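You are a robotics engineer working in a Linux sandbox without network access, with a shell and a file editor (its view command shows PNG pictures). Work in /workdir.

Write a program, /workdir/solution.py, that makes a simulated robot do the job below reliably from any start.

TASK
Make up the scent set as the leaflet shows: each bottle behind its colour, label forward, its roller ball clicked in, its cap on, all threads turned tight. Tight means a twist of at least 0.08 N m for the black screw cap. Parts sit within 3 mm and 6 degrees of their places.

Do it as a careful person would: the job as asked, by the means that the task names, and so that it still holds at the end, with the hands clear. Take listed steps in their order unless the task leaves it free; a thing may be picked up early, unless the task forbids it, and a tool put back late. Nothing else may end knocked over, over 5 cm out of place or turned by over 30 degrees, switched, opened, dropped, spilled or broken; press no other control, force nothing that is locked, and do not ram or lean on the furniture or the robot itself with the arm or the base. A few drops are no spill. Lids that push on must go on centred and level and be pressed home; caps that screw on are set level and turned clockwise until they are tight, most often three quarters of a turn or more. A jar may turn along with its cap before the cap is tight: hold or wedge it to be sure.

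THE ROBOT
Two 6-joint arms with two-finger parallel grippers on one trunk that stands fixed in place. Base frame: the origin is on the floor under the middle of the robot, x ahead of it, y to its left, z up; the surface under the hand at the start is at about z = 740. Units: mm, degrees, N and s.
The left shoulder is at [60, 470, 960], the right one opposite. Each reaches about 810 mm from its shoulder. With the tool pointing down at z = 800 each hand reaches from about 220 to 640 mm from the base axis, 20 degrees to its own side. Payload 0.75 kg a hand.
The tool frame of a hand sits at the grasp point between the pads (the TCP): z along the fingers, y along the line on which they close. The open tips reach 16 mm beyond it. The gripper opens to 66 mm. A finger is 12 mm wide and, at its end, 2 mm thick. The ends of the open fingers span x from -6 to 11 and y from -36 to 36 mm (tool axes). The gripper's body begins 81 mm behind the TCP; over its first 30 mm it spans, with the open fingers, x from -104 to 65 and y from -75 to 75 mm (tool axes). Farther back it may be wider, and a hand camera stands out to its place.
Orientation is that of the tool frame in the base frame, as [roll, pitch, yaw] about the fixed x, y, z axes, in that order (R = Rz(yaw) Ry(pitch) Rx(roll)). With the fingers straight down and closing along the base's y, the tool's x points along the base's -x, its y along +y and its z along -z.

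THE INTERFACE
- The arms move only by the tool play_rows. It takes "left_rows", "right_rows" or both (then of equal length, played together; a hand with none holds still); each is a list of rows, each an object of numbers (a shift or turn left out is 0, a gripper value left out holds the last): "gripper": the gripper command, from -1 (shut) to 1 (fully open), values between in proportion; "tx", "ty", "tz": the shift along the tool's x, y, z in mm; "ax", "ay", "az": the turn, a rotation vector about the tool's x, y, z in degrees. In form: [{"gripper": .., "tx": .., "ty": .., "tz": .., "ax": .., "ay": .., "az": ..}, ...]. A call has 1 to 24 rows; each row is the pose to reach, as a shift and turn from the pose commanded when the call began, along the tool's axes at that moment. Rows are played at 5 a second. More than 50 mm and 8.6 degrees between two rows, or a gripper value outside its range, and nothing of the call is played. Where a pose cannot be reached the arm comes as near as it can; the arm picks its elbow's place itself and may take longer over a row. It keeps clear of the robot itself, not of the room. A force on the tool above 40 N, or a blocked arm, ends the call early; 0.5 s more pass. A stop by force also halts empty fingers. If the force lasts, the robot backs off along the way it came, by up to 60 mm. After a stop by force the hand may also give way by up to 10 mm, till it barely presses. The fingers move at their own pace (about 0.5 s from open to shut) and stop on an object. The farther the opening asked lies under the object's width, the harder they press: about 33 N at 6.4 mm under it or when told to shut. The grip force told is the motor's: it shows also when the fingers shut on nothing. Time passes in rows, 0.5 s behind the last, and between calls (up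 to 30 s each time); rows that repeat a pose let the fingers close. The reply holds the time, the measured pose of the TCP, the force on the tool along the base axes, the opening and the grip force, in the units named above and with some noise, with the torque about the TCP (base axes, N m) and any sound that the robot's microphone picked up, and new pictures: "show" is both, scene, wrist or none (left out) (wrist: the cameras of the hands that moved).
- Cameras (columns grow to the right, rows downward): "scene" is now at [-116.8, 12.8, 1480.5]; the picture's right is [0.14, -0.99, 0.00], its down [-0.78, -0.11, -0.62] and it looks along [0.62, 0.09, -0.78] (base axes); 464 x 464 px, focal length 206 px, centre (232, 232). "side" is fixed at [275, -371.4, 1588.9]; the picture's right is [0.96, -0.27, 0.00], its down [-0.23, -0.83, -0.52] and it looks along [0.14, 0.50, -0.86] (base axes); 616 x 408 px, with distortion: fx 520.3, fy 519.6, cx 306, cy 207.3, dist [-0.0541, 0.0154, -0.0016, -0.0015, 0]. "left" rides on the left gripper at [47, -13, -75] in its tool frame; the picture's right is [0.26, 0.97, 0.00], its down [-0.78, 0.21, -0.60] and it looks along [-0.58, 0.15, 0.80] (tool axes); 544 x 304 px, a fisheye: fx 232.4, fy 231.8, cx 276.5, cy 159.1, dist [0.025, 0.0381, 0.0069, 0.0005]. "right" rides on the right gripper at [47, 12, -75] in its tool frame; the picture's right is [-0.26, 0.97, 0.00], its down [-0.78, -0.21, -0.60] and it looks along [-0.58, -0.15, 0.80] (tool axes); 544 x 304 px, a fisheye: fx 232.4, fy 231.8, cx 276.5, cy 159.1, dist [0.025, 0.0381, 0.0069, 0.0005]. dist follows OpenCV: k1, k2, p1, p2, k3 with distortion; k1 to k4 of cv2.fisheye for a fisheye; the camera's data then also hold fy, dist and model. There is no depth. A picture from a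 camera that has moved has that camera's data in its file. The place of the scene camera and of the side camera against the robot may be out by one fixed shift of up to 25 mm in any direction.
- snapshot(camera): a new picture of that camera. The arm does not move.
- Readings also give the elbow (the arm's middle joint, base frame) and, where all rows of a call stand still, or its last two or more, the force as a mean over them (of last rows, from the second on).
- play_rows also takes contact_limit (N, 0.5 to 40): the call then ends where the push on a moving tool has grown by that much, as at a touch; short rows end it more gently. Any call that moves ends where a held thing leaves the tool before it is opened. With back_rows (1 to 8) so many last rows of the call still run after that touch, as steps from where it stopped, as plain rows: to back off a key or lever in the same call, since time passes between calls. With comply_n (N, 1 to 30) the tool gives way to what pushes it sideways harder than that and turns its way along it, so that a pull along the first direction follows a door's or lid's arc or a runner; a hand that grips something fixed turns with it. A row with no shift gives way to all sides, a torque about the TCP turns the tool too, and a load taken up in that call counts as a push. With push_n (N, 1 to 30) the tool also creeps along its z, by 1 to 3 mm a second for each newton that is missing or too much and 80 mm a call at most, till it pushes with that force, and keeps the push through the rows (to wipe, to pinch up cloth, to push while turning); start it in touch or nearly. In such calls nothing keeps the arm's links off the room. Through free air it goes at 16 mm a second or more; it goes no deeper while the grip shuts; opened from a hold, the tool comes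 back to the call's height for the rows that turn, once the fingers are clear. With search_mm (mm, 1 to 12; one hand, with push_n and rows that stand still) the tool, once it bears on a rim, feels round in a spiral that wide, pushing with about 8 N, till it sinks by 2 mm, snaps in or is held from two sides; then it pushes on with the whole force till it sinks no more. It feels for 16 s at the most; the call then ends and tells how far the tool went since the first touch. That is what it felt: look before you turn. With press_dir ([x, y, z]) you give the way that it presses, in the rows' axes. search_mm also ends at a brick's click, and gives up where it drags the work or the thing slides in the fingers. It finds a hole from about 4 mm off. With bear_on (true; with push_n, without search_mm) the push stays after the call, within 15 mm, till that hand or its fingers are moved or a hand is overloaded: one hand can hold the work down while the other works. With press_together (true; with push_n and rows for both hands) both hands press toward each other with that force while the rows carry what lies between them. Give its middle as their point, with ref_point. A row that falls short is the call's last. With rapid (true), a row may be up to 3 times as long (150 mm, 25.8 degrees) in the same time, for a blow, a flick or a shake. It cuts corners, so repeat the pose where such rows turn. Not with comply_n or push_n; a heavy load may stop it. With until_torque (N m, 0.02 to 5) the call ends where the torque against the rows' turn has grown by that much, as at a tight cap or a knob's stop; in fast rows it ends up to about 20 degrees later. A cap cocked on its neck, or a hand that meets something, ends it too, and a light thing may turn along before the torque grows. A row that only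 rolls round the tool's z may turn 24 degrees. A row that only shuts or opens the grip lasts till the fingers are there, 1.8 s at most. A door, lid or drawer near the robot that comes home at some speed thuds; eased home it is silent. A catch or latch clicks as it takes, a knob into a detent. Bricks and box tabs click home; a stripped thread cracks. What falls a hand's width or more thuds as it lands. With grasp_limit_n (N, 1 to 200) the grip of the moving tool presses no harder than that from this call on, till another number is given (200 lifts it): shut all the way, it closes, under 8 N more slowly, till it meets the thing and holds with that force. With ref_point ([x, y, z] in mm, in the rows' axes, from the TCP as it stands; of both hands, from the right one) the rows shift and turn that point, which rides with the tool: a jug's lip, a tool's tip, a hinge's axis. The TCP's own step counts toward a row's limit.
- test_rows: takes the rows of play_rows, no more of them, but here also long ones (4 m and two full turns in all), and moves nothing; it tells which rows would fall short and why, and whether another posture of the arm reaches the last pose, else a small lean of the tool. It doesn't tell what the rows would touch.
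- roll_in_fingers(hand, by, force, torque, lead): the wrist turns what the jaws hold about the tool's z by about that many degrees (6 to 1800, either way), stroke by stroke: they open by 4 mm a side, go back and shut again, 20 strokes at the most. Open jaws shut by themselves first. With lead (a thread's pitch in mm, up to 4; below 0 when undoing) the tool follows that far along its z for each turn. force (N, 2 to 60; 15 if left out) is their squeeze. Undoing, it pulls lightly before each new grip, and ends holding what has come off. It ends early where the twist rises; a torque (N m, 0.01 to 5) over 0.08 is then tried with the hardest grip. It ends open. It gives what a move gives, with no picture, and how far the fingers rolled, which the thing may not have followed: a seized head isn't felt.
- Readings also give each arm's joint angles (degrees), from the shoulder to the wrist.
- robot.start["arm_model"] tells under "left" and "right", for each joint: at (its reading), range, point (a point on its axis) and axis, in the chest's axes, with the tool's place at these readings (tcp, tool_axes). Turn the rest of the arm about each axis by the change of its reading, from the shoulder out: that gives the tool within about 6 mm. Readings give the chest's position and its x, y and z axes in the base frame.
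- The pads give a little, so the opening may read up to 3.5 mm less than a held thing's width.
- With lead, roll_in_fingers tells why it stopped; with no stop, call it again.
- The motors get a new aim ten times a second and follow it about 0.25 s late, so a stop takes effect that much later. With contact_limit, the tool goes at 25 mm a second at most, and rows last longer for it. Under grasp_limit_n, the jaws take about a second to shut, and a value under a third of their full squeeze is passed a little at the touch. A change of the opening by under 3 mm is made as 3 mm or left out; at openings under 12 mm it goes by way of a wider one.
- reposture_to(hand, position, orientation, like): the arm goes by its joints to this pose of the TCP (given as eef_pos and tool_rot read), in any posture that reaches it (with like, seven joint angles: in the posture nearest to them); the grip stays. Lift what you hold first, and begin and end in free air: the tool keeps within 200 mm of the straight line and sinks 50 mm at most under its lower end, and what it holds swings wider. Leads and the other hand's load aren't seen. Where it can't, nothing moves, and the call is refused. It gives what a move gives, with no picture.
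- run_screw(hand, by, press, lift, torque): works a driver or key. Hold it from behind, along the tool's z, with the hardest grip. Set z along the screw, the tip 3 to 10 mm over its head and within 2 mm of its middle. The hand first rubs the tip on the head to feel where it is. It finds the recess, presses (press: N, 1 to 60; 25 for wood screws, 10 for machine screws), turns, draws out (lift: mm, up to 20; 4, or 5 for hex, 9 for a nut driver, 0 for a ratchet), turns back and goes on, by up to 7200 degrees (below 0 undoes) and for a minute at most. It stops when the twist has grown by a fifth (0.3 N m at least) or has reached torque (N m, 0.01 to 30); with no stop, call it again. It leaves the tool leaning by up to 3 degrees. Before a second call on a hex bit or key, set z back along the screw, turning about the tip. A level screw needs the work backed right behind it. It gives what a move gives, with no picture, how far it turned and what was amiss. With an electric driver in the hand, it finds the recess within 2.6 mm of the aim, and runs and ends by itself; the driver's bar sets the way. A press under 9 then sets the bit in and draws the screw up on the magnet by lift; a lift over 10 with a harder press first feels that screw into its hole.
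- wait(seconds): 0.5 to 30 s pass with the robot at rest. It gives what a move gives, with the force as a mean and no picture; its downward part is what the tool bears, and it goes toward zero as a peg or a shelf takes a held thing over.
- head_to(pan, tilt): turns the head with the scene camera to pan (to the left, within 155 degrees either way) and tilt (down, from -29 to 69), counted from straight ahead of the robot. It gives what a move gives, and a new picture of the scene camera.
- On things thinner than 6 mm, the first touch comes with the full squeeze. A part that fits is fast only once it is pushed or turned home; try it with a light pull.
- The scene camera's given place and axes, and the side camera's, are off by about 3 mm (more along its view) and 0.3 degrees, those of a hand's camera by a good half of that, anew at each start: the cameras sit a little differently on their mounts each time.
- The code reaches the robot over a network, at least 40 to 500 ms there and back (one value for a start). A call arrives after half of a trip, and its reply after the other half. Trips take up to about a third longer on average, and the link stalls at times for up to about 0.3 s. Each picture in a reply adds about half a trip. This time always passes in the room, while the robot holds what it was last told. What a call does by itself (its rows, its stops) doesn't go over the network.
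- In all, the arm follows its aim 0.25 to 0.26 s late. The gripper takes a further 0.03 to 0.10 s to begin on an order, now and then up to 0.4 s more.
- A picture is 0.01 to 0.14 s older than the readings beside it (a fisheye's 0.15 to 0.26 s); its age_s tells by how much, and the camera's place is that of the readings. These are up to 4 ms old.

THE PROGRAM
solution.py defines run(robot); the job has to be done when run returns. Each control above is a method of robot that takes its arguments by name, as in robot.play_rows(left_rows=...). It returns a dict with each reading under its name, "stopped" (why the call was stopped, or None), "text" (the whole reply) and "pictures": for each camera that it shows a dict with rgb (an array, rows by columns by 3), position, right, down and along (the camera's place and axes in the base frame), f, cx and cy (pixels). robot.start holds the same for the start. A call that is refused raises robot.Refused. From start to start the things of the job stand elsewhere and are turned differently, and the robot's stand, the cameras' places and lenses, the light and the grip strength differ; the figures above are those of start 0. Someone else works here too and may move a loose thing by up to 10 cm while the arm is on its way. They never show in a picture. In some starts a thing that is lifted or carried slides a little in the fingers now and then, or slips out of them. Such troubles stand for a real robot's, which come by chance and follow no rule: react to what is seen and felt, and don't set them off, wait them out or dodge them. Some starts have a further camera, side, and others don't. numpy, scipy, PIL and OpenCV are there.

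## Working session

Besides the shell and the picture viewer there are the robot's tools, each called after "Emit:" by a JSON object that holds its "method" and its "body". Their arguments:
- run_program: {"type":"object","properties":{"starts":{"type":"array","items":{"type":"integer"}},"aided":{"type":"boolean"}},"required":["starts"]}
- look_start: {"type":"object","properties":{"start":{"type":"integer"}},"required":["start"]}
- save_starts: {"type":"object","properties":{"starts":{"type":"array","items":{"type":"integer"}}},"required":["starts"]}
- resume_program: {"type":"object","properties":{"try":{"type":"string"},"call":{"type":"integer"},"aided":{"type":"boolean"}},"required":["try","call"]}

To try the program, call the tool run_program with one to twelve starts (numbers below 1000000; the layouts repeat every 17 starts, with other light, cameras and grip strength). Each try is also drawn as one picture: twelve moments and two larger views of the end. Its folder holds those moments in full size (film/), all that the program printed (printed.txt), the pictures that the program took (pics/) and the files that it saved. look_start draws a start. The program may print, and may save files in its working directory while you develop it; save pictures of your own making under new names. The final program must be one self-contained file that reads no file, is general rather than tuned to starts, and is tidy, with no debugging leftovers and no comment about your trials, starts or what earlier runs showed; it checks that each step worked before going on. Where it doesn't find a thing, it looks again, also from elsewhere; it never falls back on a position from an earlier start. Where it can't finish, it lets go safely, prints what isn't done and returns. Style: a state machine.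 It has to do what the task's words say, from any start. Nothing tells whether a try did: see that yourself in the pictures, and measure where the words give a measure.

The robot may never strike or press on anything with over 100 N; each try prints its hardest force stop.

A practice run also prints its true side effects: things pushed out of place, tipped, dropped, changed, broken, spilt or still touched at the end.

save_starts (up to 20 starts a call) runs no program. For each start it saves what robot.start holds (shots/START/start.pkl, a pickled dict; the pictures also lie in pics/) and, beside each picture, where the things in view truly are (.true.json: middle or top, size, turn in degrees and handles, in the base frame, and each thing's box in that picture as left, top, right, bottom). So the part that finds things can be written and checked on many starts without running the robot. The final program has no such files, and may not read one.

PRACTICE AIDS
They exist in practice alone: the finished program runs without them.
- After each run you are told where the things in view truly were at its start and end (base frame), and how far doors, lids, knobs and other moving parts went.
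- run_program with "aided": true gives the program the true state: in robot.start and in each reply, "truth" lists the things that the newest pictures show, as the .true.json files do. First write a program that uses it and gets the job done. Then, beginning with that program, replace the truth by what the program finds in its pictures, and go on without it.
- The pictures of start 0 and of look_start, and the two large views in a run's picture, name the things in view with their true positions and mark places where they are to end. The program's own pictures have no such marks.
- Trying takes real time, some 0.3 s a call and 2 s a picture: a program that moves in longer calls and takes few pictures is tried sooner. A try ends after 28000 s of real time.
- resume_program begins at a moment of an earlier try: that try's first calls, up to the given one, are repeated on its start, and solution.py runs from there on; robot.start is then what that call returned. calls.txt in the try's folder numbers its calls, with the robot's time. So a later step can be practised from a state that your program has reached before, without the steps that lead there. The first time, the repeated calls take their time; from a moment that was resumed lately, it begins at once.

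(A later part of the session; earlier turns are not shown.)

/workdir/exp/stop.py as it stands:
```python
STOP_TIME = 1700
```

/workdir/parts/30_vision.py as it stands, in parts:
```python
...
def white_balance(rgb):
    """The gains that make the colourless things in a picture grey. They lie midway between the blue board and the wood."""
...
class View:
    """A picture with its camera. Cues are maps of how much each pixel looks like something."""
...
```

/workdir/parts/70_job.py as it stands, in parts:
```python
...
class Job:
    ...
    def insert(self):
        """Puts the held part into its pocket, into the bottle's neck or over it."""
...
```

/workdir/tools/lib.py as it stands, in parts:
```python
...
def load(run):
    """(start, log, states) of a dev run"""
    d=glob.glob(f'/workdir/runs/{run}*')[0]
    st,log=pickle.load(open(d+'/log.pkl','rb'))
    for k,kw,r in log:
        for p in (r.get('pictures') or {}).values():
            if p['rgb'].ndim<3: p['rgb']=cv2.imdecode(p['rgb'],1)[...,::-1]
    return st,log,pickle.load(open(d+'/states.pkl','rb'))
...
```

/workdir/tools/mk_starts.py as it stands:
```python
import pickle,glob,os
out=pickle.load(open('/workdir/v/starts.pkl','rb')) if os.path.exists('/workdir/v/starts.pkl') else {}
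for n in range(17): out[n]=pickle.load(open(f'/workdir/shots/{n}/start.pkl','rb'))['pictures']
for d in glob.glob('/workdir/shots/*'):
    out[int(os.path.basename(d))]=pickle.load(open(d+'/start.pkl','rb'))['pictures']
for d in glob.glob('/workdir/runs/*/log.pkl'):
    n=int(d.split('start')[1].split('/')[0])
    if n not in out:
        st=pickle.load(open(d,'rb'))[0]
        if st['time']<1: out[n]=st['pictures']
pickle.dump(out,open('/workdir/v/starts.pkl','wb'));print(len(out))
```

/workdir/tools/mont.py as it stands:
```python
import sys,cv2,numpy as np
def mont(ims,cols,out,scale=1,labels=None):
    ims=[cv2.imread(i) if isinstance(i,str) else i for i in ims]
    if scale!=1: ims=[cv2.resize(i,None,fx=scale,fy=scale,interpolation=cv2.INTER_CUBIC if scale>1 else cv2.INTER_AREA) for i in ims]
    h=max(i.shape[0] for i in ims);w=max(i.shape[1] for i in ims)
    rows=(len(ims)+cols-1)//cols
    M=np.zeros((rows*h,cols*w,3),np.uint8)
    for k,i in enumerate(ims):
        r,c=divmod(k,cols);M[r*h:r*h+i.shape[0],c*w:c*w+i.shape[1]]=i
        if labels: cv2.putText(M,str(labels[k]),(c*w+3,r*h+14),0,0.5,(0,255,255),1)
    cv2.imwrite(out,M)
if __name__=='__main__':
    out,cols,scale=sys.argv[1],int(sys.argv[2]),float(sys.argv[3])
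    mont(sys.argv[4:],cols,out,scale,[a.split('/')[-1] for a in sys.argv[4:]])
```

Emit:
{"method": "save_starts", "body": {"starts": [360,361,362,363,364,365,366,367,368,369,370,371,372,373,374,375,376,377,378,379]}}

```text
shots/360: start.pkl, pics/000_scene.true.json, pics/000_right.true.json, pics/000_left.true.json, pics/000_side.true.json
shots/361: start.pkl, pics/000_scene.true.json, pics/000_right.true.json, pics/000_left.true.json, pics/000_side.true.json
shots/362: start.pkl, pics/000_scene.true.json, pics/000_right.true.json, pics/000_left.true.json, pics/000_side.true.json
shots/363: start.pkl, pics/000_scene.true.json, pics/000_right.true.json, pics/000_left.true.json, pics/000_side.true.json
shots/364: start.pkl, pics/000_scene.true.json, pics/000_right.true.json, pics/000_left.true.json, pics/000_side.true.json
shots/365: start.pkl, pics/000_scene.true.json, pics/000_right.true.json, pics/000_left.true.json, pics/000_side.true.json
shots/366: start.pkl, pics/000_scene.true.json, pics/000_right.true.json, pics/000_left.true.json, pics/000_side.true.json
shots/367: start.pkl, pics/000_scene.true.json, pics/000_right.true.json, pics/000_left.true.json, pics/000_side.true.json
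shots/368: start.pkl, pics/000_scene.true.json, pics/000_right.true.json, pics/000_left.true.json, pics/000_side.true.json
shots/369: start.pkl, pics/000_scene.true.json, pics/000_right.true.json, pics/000_left.true.json, pics/000_side.true.json
shots/370: start.pkl, pics/000_scene.true.json, pics/000_right.true.json, pics/000_left.true.json, pics/000_side.true.json
shots/371: start.pkl, pics/000_scene.true.json, pics/000_right.true.json, pics/000_left.true.json, pics/000_side.true.json
shots/372: start.pkl, pics/000_scene.true.json, pics/000_right.true.json, pics/000_left.true.json, pics/000_side.true.json
shots/373: start.pkl, pics/000_scene.true.json, pics/000_right.true.json, pics/000_left.true.json, pics/000_side.true.json
shots/374: start.pkl, pics/000_scene.true.json, pics/000_right.true.json, pics/000_left.true.json, pics/000_side.true.json
shots/375: start.pkl, pics/000_scene.true.json, pics/000_right.true.json, pics/000_left.true.json, pics/000_side.true.json
shots/376: start.pkl, pics/000_scene.true.json, pics/000_right.true.json, pics/000_left.true.json, pics/000_side.true.json
shots/377: start.pkl, pics/000_scene.true.json, pics/000_right.true.json, pics/000_left.true.json, pics/000_side.true.json
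shots/378: start.pkl, pics/000_scene.true.json, pics/000_right.true.json, pics/000_left.true.json, pics/000_side.true.json
shots/379: start.pkl, pics/000_scene.true.json, pics/000_right.true.json, pics/000_left.true.json, pics/000_side.true.json
```

```bash
cd /workdir && python3 tools/mk_starts.py && cat > tools/extremes.py <<'E'
import sys; sys.path.insert(0,'/workdir/tools')
from lib import *
S=pickle.load(open('/workdir/v/starts.pkl','rb'));R=[]
for n,P in S.items():
    for c in ('left','right','scene'):
        v=View(P[c]);b=white_balance(v.rgb);g=v.rgb.astype(np.float32).mean(2);m=(v.cue('wood')>.5)&(v.value>.2)
        if m.sum()<15000: continue
        hp=g-cv2.GaussianBlur(g,(0,0),1.2);noise=np.median(abs(hp[m]))/v.exposure
        gr=lambda s:np.percentile(np.hypot(*np.gradient(cv2.GaussianBlur(g,(0,0),s))),99.3)
        R.append((n,c[0],np.log(b[2]/b[0]),-np.log(b[1]),v.exposure,noise,gr(.7)/gr(2.5)))
for i,name in enumerate(('warm','green','expo','noise','sharp')):
    for cams in ('lr','s'):
        L=sorted((r[2+i],r[0],r[1]) for r in R if r[1] in cams);k=4 if cams=='lr' else 2
        print(name,' '.join(f'{n}{c}:{x:.2f}' for x,n,c in L[:k]),'...',' '.join(f'{n}{c}:{x:.2f}' for x,n,c in L[-k:]))
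E
python3 tools/extremes.py
```

```text
139
warm 246r:-0.18 357l:-0.13 216l:-0.12 214l:-0.12 ... 310l:0.18 210l:0.21 339l:0.25 360l:0.26
warm 246s:-0.16 14s:-0.15 ... 327s:0.15 221s:0.16
green 339l:-0.02 351r:-0.01 310l:-0.01 330r:-0.01 ... 376r:0.03 341r:0.03 212r:0.04 223r:0.04
green 378s:-0.02 0s:-0.01 ... 376s:0.02 368s:0.03
expo 367l:0.37 2l:0.38 210l:0.40 214l:0.41 ... 197r:0.70 316r:0.71 1r:0.72 9r:0.76
expo 346s:0.35 320s:0.37 ... 324s:0.67 308s:0.70
noise 347l:0.98 329r:0.99 324l:1.01 324r:1.03 ... 247l:3.10 372l:3.13 370l:3.17 249l:3.21
noise 312s:2.76 197s:2.79 ... 346s:5.47 368s:5.54
sharp 12r:1.78 332r:1.79 328r:1.82 247r:1.83 ... 317l:2.62 344l:2.63 335l:2.70 308r:2.70
sharp 246s:2.38 342s:2.38 ... 200s:3.14 241s:3.14
```

```bash
cd /workdir && ls && wc -l parts/*.py && cat tools/build.sh && tools/build.sh exp/stop.py && python3 -m py_compile solution.py && echo ok
```

```text
__pycache__
exp
parts
parts_026
parts_037
pics
runs
shots
solution.py
start0
tools
v
   113 parts/10_geometry.py
   267 parts/20_arm.py
   224 parts/30_vision.py
   203 parts/40_shapes.py
   133 parts/50_survey.py
   293 parts/55_parts.py
   298 parts/60_plan.py
   261 parts/65_hand.py
   513 parts/70_job.py
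  2305 total
#!/bin/bash
# build.sh [extra files]: development build
cd /workdir; cat parts/*.py "$@" tools/devhead.py > solution.py; python3 -m py_compile solution.py && wc -l solution.py
2362 solution.py
ok
```

```bash
cd /workdir && cat parts/70_job.py | head -520
```

```text
# ---------------------------------------------------------------- the job

class Job:
    """The state machine. Each state is a method that returns the name of the next one."""

    def __init__(self, robot):
        self.robot = robot
        self.arms = [Arm(robot, "left"), Arm(robot, "right")]
        self.survey = Survey(self.arms)
        self.bench = Bench(self.survey)
        self.planner = Planner(self.bench, self.arms)
        self.hands = [Hand(arm, self.planner) for arm in self.arms]
        self.hand = self.hands[0]
        self.colour, self.kind, self.part, self.move = None, None, None, None  # the step of the leaflet that is in hand
        self.block_known, self.stock_taken = False, False
        self.hints = {}  # for each kind, where a part was lost or only glimpsed
        self.visits, self.given_up = Counter(), set()
        self.state = "orient"

    def run(self):
        while self.state:
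            self.step()

    def step(self):
        self.visits[self.state] += 1
        self.visits[self.state, self.colour, self.kind] += 1
        try:
            self.state = getattr(self, self.state)()
        except (Trouble, self.robot.Refused) as trouble:
            print(f"Trouble in {self.state}: {trouble}")
            self.state = "recover" if self.visits["recover"] < 40 else None

    def tried(self, state):
        """How often a state has been entered for the step that is in hand."""
        return self.visits[state, self.colour, self.kind]

    def use(self, arm):
        """Gives the room to one arm."""
        other = self.hands[1 - self.arms.index(arm)]
        self.hand = other
        other.park()
        self.hand = self.hands[self.arms.index(arm)]
        return self.hand

    def nearest_first(self, point):
        return sorted(self.arms, key=lambda arm: norm(arm.shoulder - point))

    def choose(self):
        """Goes by the leaflet: the block, then all bottles, all roller balls and all caps."""
        if self.visits["choose"] > 250 or self.visits["recover"] > 30:
            return "finish"
        if not self.block_known:
            return "locate_block" if self.visits["locate_block"] < 8 else "finish"
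        if not self.stock_taken:
            return "take_stock"
        if not self.planner.block_is_handy() and self.visits["slide_block"] < 8:
            return self.clear_the_way() or "slide_block"
        for level, colour in itertools.product(range(3), COLOURS):
            stack = self.bench.stacks[colour]
            if colour in self.given_up or len(stack) > level and stack[level].fast:
                continue
            self.colour, self.kind = colour, (BOTTLES[colour], ROLLER, CAP)[level]
            if self.tried("recover") > 7:
                self.given_up.add(colour)
                continue
            if len(stack) > level:
                self.part = stack[level]
                return "click_roller" if self.kind is ROLLER else "screw_cap"
            parts = [part for part in self.bench.loose if part.kind is self.kind]
            if not parts:
                return "find"
            on_the_set = [part for part in parts if part.middle[2] > self.bench.block[2, 3] + SHOULDER - POCKET_DEPTH]
            self.part = min(on_the_set or parts, key=lambda part: part.middle[0] + 2 * part.tilt + 300 * part.snags)
            return "examine"
        return "finish"

    def clear_the_way(self):
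        """The state that finds or stands up a round part, which could roll away when the sliding block rocks the board."""
        self.colour = None
        for self.kind in (ROLLER, CAP):
            if self.bench.missing(self.kind) and not self.tried("find"):
                return "find"
            for self.part in self.bench.loose:
                if self.part.kind is self.kind and self.part.lying and not self.part.snags and self.tried("fetch") < 12:
                    return "examine"
        return None

    # getting to know the table

    def orient(self):
        """Clears the scene camera's view, gets to know the hands' cameras and finds the board."""
        for hand in self.hands:
            arm = hand.arm
            hand.go(arm.sweep(arm.q, arm.solve(parking(arm))))
            picture = self.robot.snapshot(camera=arm.side)["pictures"][arm.side]
            hand.parked, arm.balance = True, white_balance(picture["rgb"])
            self.survey.see_fingers(View(picture, arm))
        view = self.scene()
        board, score = best_match(view, BOARD_PATTERN, TABLE_Z + BOARD_HEIGHT, (480, 70), 200, range(-30, 31, 2), 6)
        print("board", score)
        self.survey.place("board", board, [15, 15, 0.3, 0.1, 0.1, 2])
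        self.survey.place("block", shifted(board, Z * BLOCK_HEIGHT), np.ones(6))
        return "locate_block"

    def scene(self):
        return View(self.robot.snapshot(camera="scene")["pictures"]["scene"])

    def areas(self):
        """Points from over which the whole of the table within reach can be seen."""
        on_board = [apply(self.bench.board, [0, y, 15]) for y in (0, 220, -220)]
        beside = [apply(self.bench.board, [-100, y, 0]) for y in (400, -480)]
        return on_board + [np.array([280, y, TABLE_Z + 15]) for y in (-30, 220, -250)] + beside

    def locate_block(self):
        """Looks for the block with the scene camera, and where that fails with the hands' cameras."""
        for hand in self.hands:
            hand.park()
        for area in [None] + self.areas():
            if area is None:
                view, around, radius = self.scene(), (400, 30), 280
            else:
                hand = self.use(self.nearest_first(area)[0])
                view, around, radius = hand.view_of(area, 200, hand.heading_to(area), 10), area, 160
            if view is None:
                continue
            block, score = best_match(view, BLOCK_PATTERN, TABLE_Z + BLOCK_HEIGHT + 8, around, radius, range(0, 360, 5), 4)
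            print("locate", area, score, block[:3, 3], heading_of(block[:3, 0]))
            if score > 0.12:
                block[2, 3] = self.bench.ground(block[:3, 3], bare=True)[0] + BLOCK_HEIGHT
                if self.block_found_at(block):
                    return "choose"
        raise Trouble("the block is not to be seen")

    def block_found_at(self, rough):
        """Measures the block, and with it the arms, from three sides with each hand. Tells whether the views agree."""
        self.survey.place("block", rough, [20, 20, 5, 3, 3, 6])
        agreed = 0
        for arm in sorted(self.nearest_first(rough[:3, 3]), key=lambda arm: self.hands[self.arms.index(arm)].parked):
            hand, locked = self.use(arm), False
            for heading, distance in ((0, 150), (70, 100), (-70, 100)):
                block = self.bench.block
                view = hand.view_of(block[:3, 3], distance, hand.heading_to(block[:3, 3]) + heading * arm.sign)
                if view is None:
                    continue
                seen_at, yaws = block, heading_of(block[:3, 0]) + np.arange(-14, 15, 2)
                if not locked:
                    seen_at, score = best_match(view, BLOCK_PATTERN, block[2, 3], block[:3, 3], 70, yaws, 2.5)
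                    print("match", score, twist_between(block, seen_at))
                hiding = [corners for part in self.bench.loose for corners in part.corners]
                hiding += [apply(seen_at @ inverse(block), corners) for part in self.bench.placed for corners in part.corners]
                if self.survey.update(view, "block", hiding, None if locked else seen_at):
                    agreed, locked = agreed + 1, True
                    if not self.stock_taken:
                        arm.balance = white_balance(view.rgb)
                        self.survey.update(view, "board", BLOCK.corners(self.bench.block))
                print("block", agreed, arm.offsets, self.bench.block[:3, 3])
            if not agreed:
                break
        self.block_known = agreed >= 2
        return self.block_known

    def take_stock(self):
        """Finds the parts at each end of the board."""
        for arm in sorted(self.arms, key=lambda arm: arm is not self.hand.arm):
            hand = self.use(arm)
            middle = apply(self.bench.board, [0, 220 * arm.sign, 15 + 10 * arm.sign])
            views = [view for view in (hand.view_of(middle, 150, heading * arm.sign, 15) for heading in (-80, 0, 80)) if view]
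            for view in views:
                self.survey.update(view, "board", BLOCK.corners(self.bench.block))
            for kind in BOTTLES.values() if arm.side == "left" else (CAP, ROLLER):
                self.take_note(kind, views)
        self.stock_taken = True
        return "choose"

    def take_note(self, kind, views):
        """Adds the missing parts of a kind that two of these views show. Tells whether there were any."""
        missing, found = self.bench.missing(kind), []
        for part in self.bench.search(kind, views)[:missing] if missing and views else ():
            near = [view for view in views if norm(view.eye - part.middle) < 330]
            if sum(view.sample(view.free, np.vstack(part.corners)).mean() > 0.5 for view in near) > 1:
                self.bench.add(part)
                found.append(part)
            else:
                self.hints[kind] = part.middle
        for part in found:
            for view, free in self.bench.sights(part, views):
                part.read_marks(view, free)
            print("found", kind.name, part.middle, round(part.tilt), part.votes)
        return bool(found)

    def slide_block(self):
        """Draws the heavy block along the table to where both hands can work on it."""
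        path = self.planner.block_path()
        chosen = self.planner.block_grip(path)
        if chosen is None:
            raise Trouble("no grip on the block is within reach")
        arm, grip, thickness, path = chosen
        hand = self.use(arm)
        hand.travel(backed(self.bench.block @ grip, HOVER + 10), thickness + 2 * FINGER_GAP)
        self.see_block(hand.look())
        self.block_known = False
        hand.close_on(self.bench.block @ grip, thickness, 20)
        try:
            hand.drag(grip, path)
        except Trouble as trouble:
            print(f"The block was not drawn all the way: {trouble}")
        hand.release()
        self.survey.doubt("board", [2, 2, 0, 0, 0, 0.4])
        self.block_found_at(self.bench.block)
        return "choose"

    # looking closely

    def hidden_by_load(self, view):
        return self.hand.held.kind.shape.corners(view.tool @ self.hand.in_hand) if self.hand.held else []

    def see_block(self, view):
        """Corrects the block's pose by a close view, from the posture in which the hand is about to act, if it is in sight."""
        free = view.free_of([corners for part in self.bench.parts for corners in part.corners] + self.hidden_by_load(view))
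        if BLOCK.measure(view, self.bench.block, 2, free)[3] < 25:
            return
        block, score = BLOCK.fit(self.bench.block, [(view, free)], [3, 3, 0.7, 0, 0, 1.5])
        print("  block", round(score, 2), twist_between(self.bench.block, block))
        if score < 0.45:
            self.block_known = False
            raise Trouble("the block is not where it was")
        self.survey.poses["block"] = block

    def see_part(self, part, view):
        """Corrects the pose of a part that stands or lies by a close view. Tells whether it is there."""
        sights = self.bench.sights(part, [view], self.hidden_by_load(view))
        T, score = None, 0.0
        for shift in (0, X, -X, Y, -Y) if sights else ():
            guess = Part(part.kind, shifted(part.T, 7.5 * shift))
            fit = self.bench.fit_either_way(guess, sights, 5.0, (12, 6, 3, 2), handicap=0.12)
            T, score = max((T, score), fit, key=lambda item: item[1])
            if score > 0.75:
                break
        print("  see", part.kind.name, round(score, 2), twist_between(part.T, T) if score else None)
        if score < (0.55 if part.kind.round or not part.lying else 0.42):  # a lying bottle's sides mirror the table
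            return False
        part.votes *= angle_between(part.T[:3, 2], T[:3, 2]) < 90
        part.T = T
        part.read_marks(*sights[0])
        return True

    def see_stack(self, view, least=0.45):
        """Corrects the poses of the block and of the topmost part in the pocket by a close view.

        Returns how high that part sits above its place, or None if it is not there.
        """
        self.see_block(view)
        if not self.bench.stacks[self.colour]:
            return None
        part = self.bench.stacks[self.colour][-1]
        kind, place = part.kind, self.bench.place_for(part.kind, self.colour)
        part.T = shifted(place, Z * np.clip(part.T[2, 3] - place[2, 3], 0, kind.depth) * (not part.fast))
        sights = self.bench.sights(part, [view], self.hidden_by_load(view))
        guesses = [part.T] + [shifted(place, Z * kind.depth * share) for share in (0, 0.5, 1) if not part.fast]
        spread = [1.2, 1.2, 0, 0, 0, 0] if part.fast else [0.6, 0.6, 3, 0, 0, 0]
        fits = [kind.shape.fit(T, sights, spread, (6, 3, 2), sunk=kind.hidden) for T in guesses if sights]
        T, score = max(fits, key=lambda fit: fit[1], default=(place, 0.0))
        print("  stack", kind.name, round(score, 2), twist_between(place, T)[:3])
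        if score < least:
            return None
        part.T = T
        return T[2, 3] - place[2, 3]

    # fetching

    def lose(self, part):
        """Forgets where a part was, but for a hint where to look for it."""
        print(f"The {part.kind.name} is not where it was.")
        self.hints[part.kind] = part.middle
        self.bench.forget(part)
        return "find"

    def find(self):
        """Looks for a missing part, first around where it was last, then all over the table."""
        if not self.bench.missing(self.kind) or self.colour and self.kind in self.hints and self.found_in_place():
            return "choose"
        near = self.hints.get(self.kind, apply(self.bench.board, Y * (-220 if self.kind.round else 220)))
        areas, turn = sorted(self.areas(), key=lambda area: norm(area - near)), 25 * self.tried("find") % 75
        for _ in range(len(areas) + 3):
            if not areas and self.kind not in self.hints:
                break
            area = self.hints.pop(self.kind) if self.kind in self.hints else areas.pop(0)
            area = np.r_[area[:2], self.bench.ground(area)[0] + 15]
            hand = self.use(self.nearest_first(area)[0])
            views = [hand.view_of(area, 150, hand.heading_to(area) + heading + turn, 15) for heading in (-100, -25, 50)]
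            if self.take_note(self.kind, [view for view in views if view]):
                return "choose"
        if any(part.kind is self.kind for part in self.bench.loose):
            return "choose"
        raise Trouble(f"no {self.kind.name} is to be seen")

    def found_in_place(self):
        """Tells whether a part that was lost over its place has gone into it or hangs on it, and if so takes note of it."""
        part, views = Part(self.kind, self.bench.place_for(self.kind, self.colour)), []
        if norm((part.middle - self.hints[self.kind])[:2]) > 20:
            return False
        self.bench.add(part, self.colour)
        for heading in (-60, 60):
            view = self.hand.view_of(apply(part.T, Z * self.kind.height), 60, self.hand.heading_to(part.middle) + heading, 10)
            height = self.see_stack(view, least=0.65) if view else None
            if height is not None and (self.kind.round or height < 3.5):
                part.fast = not self.kind.round
                return True
            views += [view] if view else []
        self.bench.forget(part)
        part = self.bench.cocked(self.kind, self.colour, views) if self.kind.round else None
        if part:
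            self.bench.add(part)
        return part is not None

    def examine(self):
        """Looks at the faces that have not been seen, to find a bottle's label or a cap's opening."""
        part = self.part
        for turn in (0, 0, 30, -30, 50):
            if part.sure or part.lying and part.kind is not CAP:
                break
            hand = self.use(self.nearest_first(part.middle)[0])
            outward = hand.heading_to(part.middle)
            faces = [(vote - abs(wrap(heading_of(-normal) - outward)) / 1800, heading_of(-normal))
                     for vote, (_, normal) in zip(part.votes, part.marks()) if normal[2] > -0.5]
            view = hand.view_of(part.middle, 70, max(faces)[1] + turn, 15)
            if view and not self.see_part(part, view):
                return self.lose(part)
            print("examine", part.votes)
        return "fetch"

    def next_move(self):
        """The part to move and its move. What cannot be made out goes to a free spot first, and so does what is in the way."""
        part, stack = self.part, self.bench.stacks.get(self.colour, ())
        move = self.planner.plan(part, self.bench.place_for(self.kind, self.colour) if self.colour and part.sure else None, stack)
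        others = self.bench.neighbours(part) if self.colour and part.snags else []
        while move is None and others:
            part = others.pop(0)
            move = self.planner.plan(part)
        if move is None or self.tried("fetch") > 16:
            raise Trouble(f"the {self.kind.name} cannot be taken in a grip that will do")
        return part, move

    def fetch(self):
        """Picks up a part in a grip that suits its next move."""
        self.part, self.move = part, move = self.next_move()
        hand, expected, was_sure = self.use(move.arm), part.T, part.sure
        hand.travel(backed(part.skewed(move.skew) @ move.grip, HOVER), part.kind.width_in(move.grip) + 2 * move.gap)
        if not self.see_part(part, hand.look()):
            return self.lose(part)
        change = twist_between(expected, part.T)
        if norm(change[:3]) > 14 or norm(change[3:]) > 15 or part.sure != was_sure:
            return "choose"
        part.T = part.skewed(move.skew)
        hand.take(part, move.grip)
        print("took", part.kind.name, hand.arm.side, hand.arm.width, hand.in_hand[:3, 3], inverse(move.grip)[:3, 3])
        self.bench.forget(part)
        taken_at = hand.arm.T
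        hand.move(shifted(taken_at, Z * 28), step=8)
        if part.lying and self.tried("fetch") < 4 and hand.see_held(hand.look()) < 0.4:
            hand.move(shifted(taken_at, Z), step=8)
            hand.release()
            return self.lose(part)
        return self.delivery()

    def delivery(self):
        """The state that brings the held part to the target of its move."""
        final = self.colour and norm((self.move.target - self.bench.place_for(self.kind, self.colour))[:3, 3]) < 20
        return "insert" if final else "set_down"

    def carry(self, height):
        """Brings the part to this height over its target, and sees how it sits in the fingers. Returns the view."""
        hand, tool = self.hand, self.move.target @ self.move.grip
        hides_target = hand.held.kind.round and 0 < tool[2, 0] < 0.5
        hand.travel(backed(tool, height) if hides_target else shifted(tool, Z * height))
        view = hand.look()
        hand.see_held(view)
        return view

    def set_down(self):
        """Puts the part on a free spot, from where it can be taken in a better grip."""
        hand, part = self.hand, self.hand.held
        self.carry(25)
        hand.dip(self.move.target, 3, within=2.0)
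        hand.release()
        part.T = pose(np.r_[part.T[:2, 3], self.move.target[2, 3]], self.move.target)
        self.bench.add(part)
        return "choose"

    # assembling

    def insert(self):
        """Puts the held part into its pocket, into the bottle's neck or over it."""
        hand, kind, stack = self.hand, self.kind, self.bench.stacks[self.colour]
        self.see_stack(self.carry(kind.overhead))
        rim = shifted(self.bench.place_for(kind, self.colour), Z * kind.depth)
        if stack:
            rim[:2, 3] = stack[-1].T[:2, 3]
        hand.arm.sounds = ""
        if not (hand.put_over(rim) if kind is CAP else hand.put_in(rim)):
            raise Trouble(f"the {kind.name} does not go into its place")
        self.part.T = hand.load
        self.bench.add(self.part, self.colour)
        if not kind.round:
            return "seat_bottle"
        if kind is CAP or hand.lean > 15:
            hand.release()
        return "click_roller" if kind is ROLLER else "screw_cap"

    def seat_bottle(self):
        """Lowers the bottle to the bottom of its pocket and checks how it stands."""
        hand, part = self.hand, self.part
        target = self.bench.place_for(self.kind, self.colour)
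        hand.go(hand.arm.line(hand.tool_for(target), 4), learn=False)
        hand.sink(hand.height_over(target) + 3, rows=1)
        hand.release()
        part.T = target
        height = self.see_stack(hand.look())
        part.fast = height is not None and height < 3.5
        return "choose" if part.fast else self.lose(part)

    def stand_over(self, roll):
        """Brings a hand upright over the part that sits on its bottle. Returns the grip for it, or None if it is not there."""
        part, arms = self.part, sorted(self.arms, key=lambda arm: arm is not self.hand.arm)
        move = self.planner.upright_move(part, self.bench.stacks[self.colour], arms, roll)
        if move is None:
            raise Trouble(f"no hand can stand upright over the {self.colour} bottle")
        hand = self.use(move.arm)
        hand.travel(backed(part.T @ move.grip, HOVER), 2 * (part.kind.radius + FINGER_GAP))
        turn, view = part.T[:3, :3] @ move.grip[:3, :3], hand.look()
        height = self.see_stack(view)
        if height is None:
            return None
        if part.kind is ROLLER and height < 5:  # it rests on its bead, which gives its distance better than the camera does
            ray = apply(part.T, Z * part.kind.pinches[0]) - view.eye
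            part.T = shifted(part.T, ray / ray[2] * (part.kind.depth - part.kind.drop - height))
        return pose(apply(move.grip, AXIAL_PINCH), part.T[:3, :3].T @ turn) @ pose(-AXIAL_PINCH)

    def click_roller(self):
        """Presses the roller ball home, in the grip or with the fingertips on its top.

        It has to be heard to snap, or else to bear the full push several times and sit low.
        """
        part, tries = self.part, self.tried("click_roller")
        if not self.hand.held:
            grip = self.stand_over(45 if tries % 2 else -45)
            if grip is None:
                return self.lose(part)
            if tries % 3:
                self.hand.touch(pose(apply(part.T, Z * ROLLER.height), part.T @ grip) @ pose(-TIPS))
            else:
                self.hand.take(part, grip)
        hand = self.hand
        hand.press()
        hand.release()
        height = self.see_stack(hand.look())
        if height is None:
            return self.lose(part)
        part.fast = "snap" in hand.arm.sounds.split("pop")[-1] or tries > 3 and height < 3
        if not part.fast:
            raise Trouble("the roller ball has not clicked in")
        return "choose"

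    def screw_cap(self):
        """Gives the cap one stroke. It is done when the twist has risen and it sits down on the bottle's shoulder."""
        part, grip = self.part, self.stand_over(-STROKE / 2)
        if grip is None:
            return self.lose(part)
        hand = self.hand
        hand.take(part, grip)
        tight = hand.screw()
        hand.release()
        if not tight and self.tried("screw_cap") < 9:
            hand.wind_back()
            return "screw_cap"
        height = self.see_stack(hand.look())
        part.fast = tight and height is not None and height < 4
        if not part.fast:
            raise Trouble("the cap is not screwed home")
        return "choose"

    # ending

    def recover(self):
        """Gets the hand clear. A part that is still loose in the fingers is tried again, or else put aside."""
        hand, part = self.hand, self.hand.held
        if self.part:
            self.part.snags += 1
        if part and part not in self.bench.placed and hand.arm.width > 7:
            if hand.holds():
                hand.move(shifted(hand.arm.T, Z * 30), step=10)
                if self.block_known and 0 < self.tried("insert") % 3:
                    return self.delivery()
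            else:
                hand.hold_by_top()
            self.move = self.planner.move_aside(hand.arm, part, hand.load, inverse(hand.in_hand)) or self.move
            return self.delivery()
        hand.release()
        if part and part not in self.bench.placed:
            return self.lose(part)
        return "choose"

    def finish(self):
        for hand in self.hands:
            hand.park()
        for colour, stack in self.bench.stacks.items():
            done = sum(part.fast for part in stack)
            if done < 3:
                print(f"Not done for the {colour} bottle: {', '.join(STEPS[done:])}.")


def run(robot):
    Job(robot).run()
```

```bash
cd /workdir && timeout 550 python3 tools/t_stock.py 037 2>&1 | cut -c1-200 | head -60
```

```text
037_start240 12 12 cap4 rol4 pin1 gre1 pur1 ora1 23s
037_start241 11 12 cap5 NEW[519. 203. 799.]t90 rol4 pin1 NEW[428. 375. 789.]t0 gre1 pur1 ora1 30s
037_start242 12 12 cap4 rol4 pin1 gre1 pur1 ora1 26s
037_start243 12 12 cap4 rol4 pin1 gre1 pur1 ora1 20s
037_start244 11 11 cap4 rol4 NEW[428. -65. 768.]t0 pin1 gre1 pur1 ora1 34s
037_start245 12 12 cap4 rol4 pin1 gre1 pur1 ora1 22s
037_start246 4 4 cap0 rol0 pin1 gre1 pur1 ora1 28s
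037_start247 12 12 cap4 rol4 pin1 gre1 pur1 ora1 26s
037_start248 12 12 cap4 rol4 pin1 gre1 pur1 ora1 27s
037_start249 12 12 pin1 gre1 pur1 ora1 cap5 NEW[557. -72. 777.]t86 rol4 22s
037_start250 12 12 cap4 rol4 pin1 gre1 pur1 ora1 22s
```

```bash
cd /workdir && cat tools/t_stock.py && cat parts/55_parts.py
```

```text
# take_stock replayed: the number of parts that search finds, with no cut at the count
import sys; sys.path.insert(0,'/workdir/tools')
import lib
from lib import *
lib.print=lambda *a:None
for d in sorted(sum([glob.glob(f'/workdir/runs/{r}*') for r in sys.argv[1:]],[])):
    run=os.path.basename(d);st,log,S=load(run);t=time.time()
    (a,n,blob),(b,_,after)=[(s,e) for s,e in zip(S,S[1:]) if s[1]=='take_stock'][0]
    job,old=thaw(blob),thaw(after);calls=[c for c in range(a+1,b+1) if log[c-1][0]=='snapshot'];out=[]
    for side in dict.fromkeys(log[c-1][1]['camera'] for c in calls):
        views=[view_at(job,log,c) for c in calls if log[c-1][1]['camera']==side]
        for v in views: job.survey.update(v,'board',BLOCK.corners(job.bench.block))
        for kind in BOTTLES.values() if side=='left' else (CAP,ROLLER):
            F=job.bench.search(kind,views)
            job.take_note(kind,views)
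            out.append(f"{kind.name[:3]}{len(F)}"+''.join(f" NEW{p.middle.round()}t{p.tilt:.0f}" for p in F if not any(o.kind is kind and norm(o.middle-p.middle)<5 and abs(o.tilt-p.tilt)%180<5 or o.kind is CAP is kind and norm(o.middle-p.middle)<5 for o in old.bench.loose)))
    print(run,len(old.bench.loose),len(job.bench.loose),*out,'%.0fs'%(time.time()-t))
# ---------------------------------------------------------------- the small parts

class Part:
    """A bottle, roller ball or cap whose pose is known. It moves with the estimate of the thing that it is tied to."""

    def __init__(self, kind, T):
        self.kind, self._local, self._poses, self._base = kind, T, {"room": pose()}, "room"
        self.votes = np.zeros(len(kind.aliases))  # for each of the poses that share its outline
        self.fast = False  # whether it is seated, clicked in or screwed tight
        self.snags = 0  # how often a step with it has gone wrong

    @property
    def T(self):
        return self._poses[self._base] @ self._local

    @T.setter
    def T(self, T):
        self._local = inverse(self._poses[self._base]) @ T

    def tie_to(self, poses, name):
        self._local, self._poses, self._base = inverse(poses[name]) @ self.T, poses, name

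    @property
    def middle(self):
        return apply(self.T, Z * self.kind.height / 2)

    @property
    def tilt(self):
        return angle_between(self.T[:3, 2], Z)

    @property
    def lying(self):
        return 45 < self.tilt < 160

    @property
    def corners(self):
        return self.kind.shape.corners(self.T)

    @property
    def sure(self):
        """Whether it is known which face bears the label, or which end is open."""
        return len(self.votes) == 1 or self.votes[0] - self.votes[1:].max() > 0.6

    def skewed(self, angle):
        """Its pose when turned about the vertical through the place where it is pinched."""
        pivot = pose(apply(self.T, Z * self.kind.pinches[0]))
        return spun(pivot, angle) @ inverse(pivot) @ self.T

    def turned_round(self):
        """The part that has its thick body in the same place but its thin end at the other side."""
        return Part(self.kind, self.T @ pose(Z * (2 * self.kind.pinches[0] if self.kind.round else SHOULDER), rot(Y * 180)))

    def thin_end_shown(self, sights):
        """How clearly a bottle's neck or a roller ball's plug is seen to stand out from its body, from -1 to 1."""
        body, end = self.corners[1::-1] if self.kind is ROLLER else self.corners
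        points = 0.7 * end + 0.3 * end.mean(0)
        return np.mean([(2 * view.sample(view.cue(self.kind.cue), points) - 1) * view.sample(free, points)
                        * ~covered_by(body, view.eye, points, self.kind.radius / 4) for view, free in sights])

    def marks(self):
        """For each alias, the middle of the face that would bear the label or the opening, and that face's normal."""
        middle, normal = (np.zeros(3), -Z) if self.kind is CAP else (np.array([0, -14, 43]), -Y)
        return [(apply(self.T @ alias, middle), (self.T @ alias)[:3, :3] @ normal) for alias in self.kind.aliases]

    def read_marks(self, view, free):
        """Lets a view vote on where the label or the opening is, and renames the axes to suit."""
        if len(self.votes) == 1:
            return
        for i, (alias, (middle, normal)) in enumerate(zip(self.kind.aliases, self.marks())):
            facing = unit(view.eye - middle) @ normal
            points = apply(self.T @ alias, MOUTH_POINTS if self.kind is CAP else LABEL_POINTS)
            seen = view.sample(free, points) > 0
            if facing < 0.27 or seen.mean() < 0.7 or norm(view.eye - middle) > 280:
                continue
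            if self.kind is CAP:
                inner, rim = np.split(view.sample(view.value, points), 2)
                evidence = (0.47 - np.median(inner) / max(np.median(rim), 0.01)) / 0.12
            else:
                tint = chroma_of(tones_of(TINTS["like " + self.kind.cue]))
                face = np.median(view.sample(view.tones, points)[seen], axis=0)
                foot = np.median(view.sample(view.tones, apply(self.T @ alias, BARE_POINTS)), axis=0)
                evidence = 0.65 + 2 * (face - foot)[np.argmin(tint)] - 5 * face @ tint / (tint @ tint)  # a label is pale and grey
            self.votes[i] += np.clip(evidence, -1, 1) * min(1, facing / 0.5)
        best = int(np.argmax(self.votes))
        self.T, self.votes = self.T @ self.kind.aliases[best], np.roll(self.votes, -best)

    def solids(self):
        kind = self.kind
        if kind is ROLLER:
            return [Solid(self.T, 16, 16, PLUG, 23, 8), Solid(self.T, 11, 11, 0, PLUG, 5.5)]
        if kind is CAP:
            return [Solid(self.T, 26, 26, 0, kind.height, 13)]
        return [Solid(self.T, 28, 28, 0, SHOULDER, 3), Solid(self.T, 17, 17, SHOULDER, NECK_TOP, 8.5)]


class Bench:
    """What is known of everything on the table."""

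    def __init__(self, survey):
        self.survey, self.loose = survey, []
        self.stacks = {colour: [] for colour in COLOURS}  # the parts that are in place, from the bottle upwards

    @property
    def board(self):
        return self.survey.poses["board"]

    @property
    def block(self):
        return self.survey.poses["block"]

    @property
    def block_solid(self):
        return Solid(self.block, BLOCK_LENGTH, BLOCK_WIDTH, -BLOCK_HEIGHT, 0)

    @property
    def placed(self):
        return [part for stack in self.stacks.values() for part in stack]

    @property
    def parts(self):
        return self.loose + self.placed

    def missing(self, kind):
        return kind.count - sum(part.kind is kind for part in self.parts)

    def neighbours(self, part):
        """The loose parts that may be in the way of a hand which takes this one, the nearest first."""
        others = sorted(self.loose, key=lambda other: norm(other.middle - part.middle))
        return [other for other in others if other is not part and norm(other.middle - part.middle) < 90]

    def add(self, part, colour=None):
        """Takes note of a part that lies loose, or that is in its place for this colour."""
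        part.tie_to(self.survey.poses, "block" if colour else "board")
        (self.stacks[colour] if colour else self.loose).append(part)

    def forget(self, part):
        for parts in [self.loose, *self.stacks.values()]:
            if part in parts:
                parts.remove(part)

    def place_for(self, kind, colour):
        """Where a part of this colour's bottle belongs."""
        return self.block @ pose(POCKETS[colour] + Z * (kind.level - POCKET_DEPTH))

    def ground(self, points, bare=False):
        """The height of the surface under these points, without the block if bare, and whether that is the rack."""
        def over(T, length, width):
            return np.all(np.abs(apply(inverse(T), points)[..., :2]) < [length / 2, width / 2], axis=-1)
        rack = over(self.board @ RACK_ON_BOARD, RACK_LENGTH, RACK_WIDTH)
        z = np.where(over(self.board, BOARD_DEPTH + 4, BOARD_LENGTH + 4), self.board[2, 3], TABLE_Z) + rack * RACK_HEIGHT
        return np.where(over(self.block, BLOCK_LENGTH, BLOCK_WIDTH) & (not bare), self.block[2, 3], z), rack

    def rest_pose(self, kind, middle, heading=None, tilt=90):
        """The pose of a part that stands with its middle over this point, or lies there with its top to the heading."""
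        z, in_rack = self.ground(np.asarray(middle, float))
        if heading is None:
            return upright([middle[0], middle[1], z - PLUG * (in_rack and kind is ROLLER)])
        return pose([middle[0], middle[1], z + kind.radius], rot(Z * heading) @ rot(Y * tilt)) @ pose(-Z * kind.height / 2)

    def sights(self, part, views, held=()):
        """The views that are near enough to the part, each with the pixels where nothing known hides its outline."""
        sights = []
        for view in views:
            distance = norm(part.middle - view.eye)
            if distance < 360 and view.sample(view.free, np.vstack(part.corners)).any():
                others = [other for other in self.parts if norm(other.middle - part.middle) > 14
                          and (norm(other.middle - view.eye) < distance + 5 or other.kind is part.kind is CAP)]
                bodies = [corners for other in others for corners in other.corners] + list(held)
                if part.middle[2] < self.block[2, 3] - 5 and self._behind_block(view.eye, part.middle):
                    bodies += BLOCK.corners(self.block)
                sights.append((view, view.free_of(bodies)))
        return sights

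    def _behind_block(self, eye, point):
        distances = self.block_solid.distance(np.linspace(point, eye, 60))
        return distances.min() < distances[0] - 1

    def fit_resting(self, part, sights, doubt, reaches=(8, 4, 2, 2), propped=False):
        """Fits a part that stands, lies or is propped on something. Returns its pose and how well it agrees with the pictures."""
        kind, lying = part.kind, part.lying
        rise, slant = (6.0, 12.0) if propped else (1.0, 1.0 * lying)
        spread = [doubt, doubt, rise, slant, slant, 15 * (lying or not kind.round)]
        sunk = self.ground(part.middle)[0] - part.T[2, 3]
        T, score = kind.shape.fit(part.T, sights, spread, reaches, part.middle, sunk * (sunk > 4 and not lying))
        if lying and kind.round:
            T = pose(T[:3, 3], rot(Z * heading_of(T[:3, 2])) @ rot(Y * angle_between(T[:3, 2], Z)))
        return T, score

    def fit_either_way(self, part, sights, doubt, reaches, propped=False, handicap=0.0):
        """As fit_resting, but a lying part may also turn out to lie the other way round."""
        fit = self.fit_resting(part, sights, doubt, reaches, propped)
        if abs(part.tilt - 90) > 30 or part.kind is CAP:
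            return fit
        other = self.fit_resting(Part(part.kind, fit[0]).turned_round(), sights, doubt, reaches, propped)
        merits = [score + 0.6 * Part(part.kind, T).thin_end_shown(sights) for T, score in (fit, other)]
        return other if merits[1] - handicap > merits[0] else fit

    def search(self, kind, views):
        """The loose parts of a kind that these views show and that are not known yet, the surest first."""
        found = []
        for seed in self._seeds(kind, views):
            if any(norm((part.middle - seed)[:2]) < part.kind.radius + 3 for part in self.parts + [f[1] for f in found]):
                continue
            score, part = self._explain(kind, seed, views)
            if score > (0.55 if kind.round else 0.5) and part.middle[0] > TABLE_EDGE:
                found.append((score, part))
        fresh = []
        for _, part in sorted(found, key=lambda item: -item[0]):
            solids = [solid for other in self.parts + fresh for solid in other.solids()] + [self.block_solid]
            if min(solid.distance(part.middle) for solid in solids) > 0.6 * kind.radius:
                fresh.append(part)
        return fresh

    def cocked(self, kind, colour, views):
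        """The round part that these views show to hang askew on the bottle of this colour, or None."""
        foot = apply(self.place_for(kind, colour), Z * (kind.depth + (5 if kind is CAP else -2)))
        sights, spread = self.sights(Part(kind, pose(foot)), views), [3, 3, 3, 15, 15, 0]
        guesses = [pose(foot, rot(Z * heading) @ rot(Y * 30)) for heading in range(0, 360, 45)]
        fits = [kind.shape.fit(T, sights, spread, (16, 8, 4, 2, 2)) for T in guesses if len(sights) > 1]
        T, score = max(fits, key=lambda fit: fit[1], default=(None, 0.0))
        print("  cocked", score)
        if score < 0.6 or self._filled(Part(kind, T), sights) < 0.45:
            return None
        part = Part(kind, pose(T[:3, 3], rot(Z * heading_of(T[:3, 2])) @ rot(Y * angle_between(T[:3, 2], Z))))
        part.votes[0] = 3
        return part

    def _seeds(self, kind, views, cell=3.0):
        """The places where the kind's cue gathers, in all views at once."""
        x, y = np.meshgrid(np.arange(-360, BOARD_DEPTH / 2 + 25, cell), np.arange(-TABLE_LENGTH / 2, TABLE_LENGTH / 2 - 40, cell))
        grid = apply(self.board, np.stack([x, y, 0 * x], -1))
        ground, in_rack = self.ground(grid)
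        known = [corners for part in self.parts for corners in part.corners]
        frees = [view.free_of(known + (BLOCK.corners(self.block) if kind is ROLLER else [])) for view in views]
        seeds = []
        for height in (8.0, 12.0) if kind is ROLLER else (14.0, 50.0):
            grid[..., 2] = ground + height - PLUG / 2 * in_rack * (kind is ROLLER)
            votes, seen = 0.0, 0.3
            for view, free in zip(views, frees):
                weight = view.sample(free, grid) * (np.linalg.norm(grid - view.eye, axis=-1) < 360)
                votes, seen = votes + view.sample(view.cue(kind.cue), grid) * weight, seen + weight
            votes = (votes / seen * (grid[..., 0] > TABLE_EDGE)).astype(np.float32)
            votes = cv2.GaussianBlur(votes, (0, 0), 0.5 * kind.radius / cell) - cv2.GaussianBlur(votes, (0, 0), 2 * kind.radius / cell)
            peaks = (votes > 0.12) & (votes == cv2.dilate(votes, np.ones((5, 5), np.uint8)))
            seeds += zip(votes[peaks], grid[peaks])
        return [seed for _, seed in sorted(seeds, key=lambda item: -item[0])[:8 + 4 * kind.count]]

    def _ways_to_rest(self, kind, seed):
        """Guesses at the pose of a part near a seed, the usual ones first, each lot with its handicap and whether it is propped."""
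        erect, headings = self.rest_pose(kind, seed), range(0, 180 if kind is CAP else 360, 30)
        if kind is CAP and sum(norm((part.middle - seed)[:2]) < 40 for part in self.placed if not part.kind.round) > 1:
            lift = Z * (SHOULDER - POCKET_DEPTH)
            yield [shifted(self.rest_pose(kind, seed, heading), lift) for heading in headings], 0.0, False  # on two shoulders
        yield [spun(erect, yaw) for yaw in ([0] if kind.round else [0, 30, 60])], 0.0, False
        yield [self.rest_pose(kind, seed, heading) for heading in headings], 0.0, False
        pocket = min((self.place_for(kind, colour) for colour in COLOURS), key=lambda T: norm(T[:3, 3] - seed))
        if not kind.round and norm((pocket[:3, 3] - seed)[:2]) < 25:
            yield [shifted(pocket, Z * height) for height in (0, 12, 20)], 0.07, True  # wedged in a pocket
        if kind is not ROLLER:
            yield [shifted(self.rest_pose(kind, seed, heading, tilt), Z * 7) for heading in headings
                   for tilt in (75, 105)], 0.15 if kind is CAP else 0.07, True
        elif self.ground(seed)[1]:
            yield [shifted(erect, Z * PLUG)], 0.12, False  # on the rack, beside a hole
        else:
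            yield [shifted(self.rest_pose(kind, seed, heading, 130), Z * 2.5) for heading in headings], 0.05, False  # on its ball

    def _explain(self, kind, seed, views):
        """The part near a seed that fits the views best, with its score."""
        best = (0.0, None)
        for guesses, handicap, propped in self._ways_to_rest(kind, seed):
            first = Part(kind, guesses[0])
            sights = self.sights(first, views) if best[0] < 0.8 else []
            if len(sights) <= propped:
                break
            rough = sorted((self.fit_resting(Part(kind, T), sights, 8, (10, 5), propped) for T in guesses), key=lambda fit: -fit[1])
            for T, _ in rough[:3]:
                T, score = self.fit_either_way(Part(kind, T), sights, 4, (8, 4, 2, 2) if first.lying else (4, 2, 2), propped)
                part = Part(kind, T)
                at_rest = abs(part.tilt - 90 * first.lying) < 40 if propped else not handicap or abs(part.middle[2] - first.middle[2]) < 2.5
                if at_rest and score - handicap > best[0] and self._filled(part, sights) > 0.45:
                    best = (score - handicap, part)
        return best

    @staticmethod
    def _filled(part, sights):
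        """How much of the part's inside shows its cue."""
        kind = part.kind
        heights = (10, 16) if kind is ROLLER else np.linspace(0.15, 0.8, 4) * kind.height
        points = apply(part.T, np.vstack([ring(0.75 * kind.radius, z, 8) for z in heights]))
        seen = [view.sample(view.cue(kind.cue), points)[view.sample(free, points) > 0] for view, free in sights]
        return float(np.concatenate(seen).mean()) if sum(map(len, seen)) else 0.0
```

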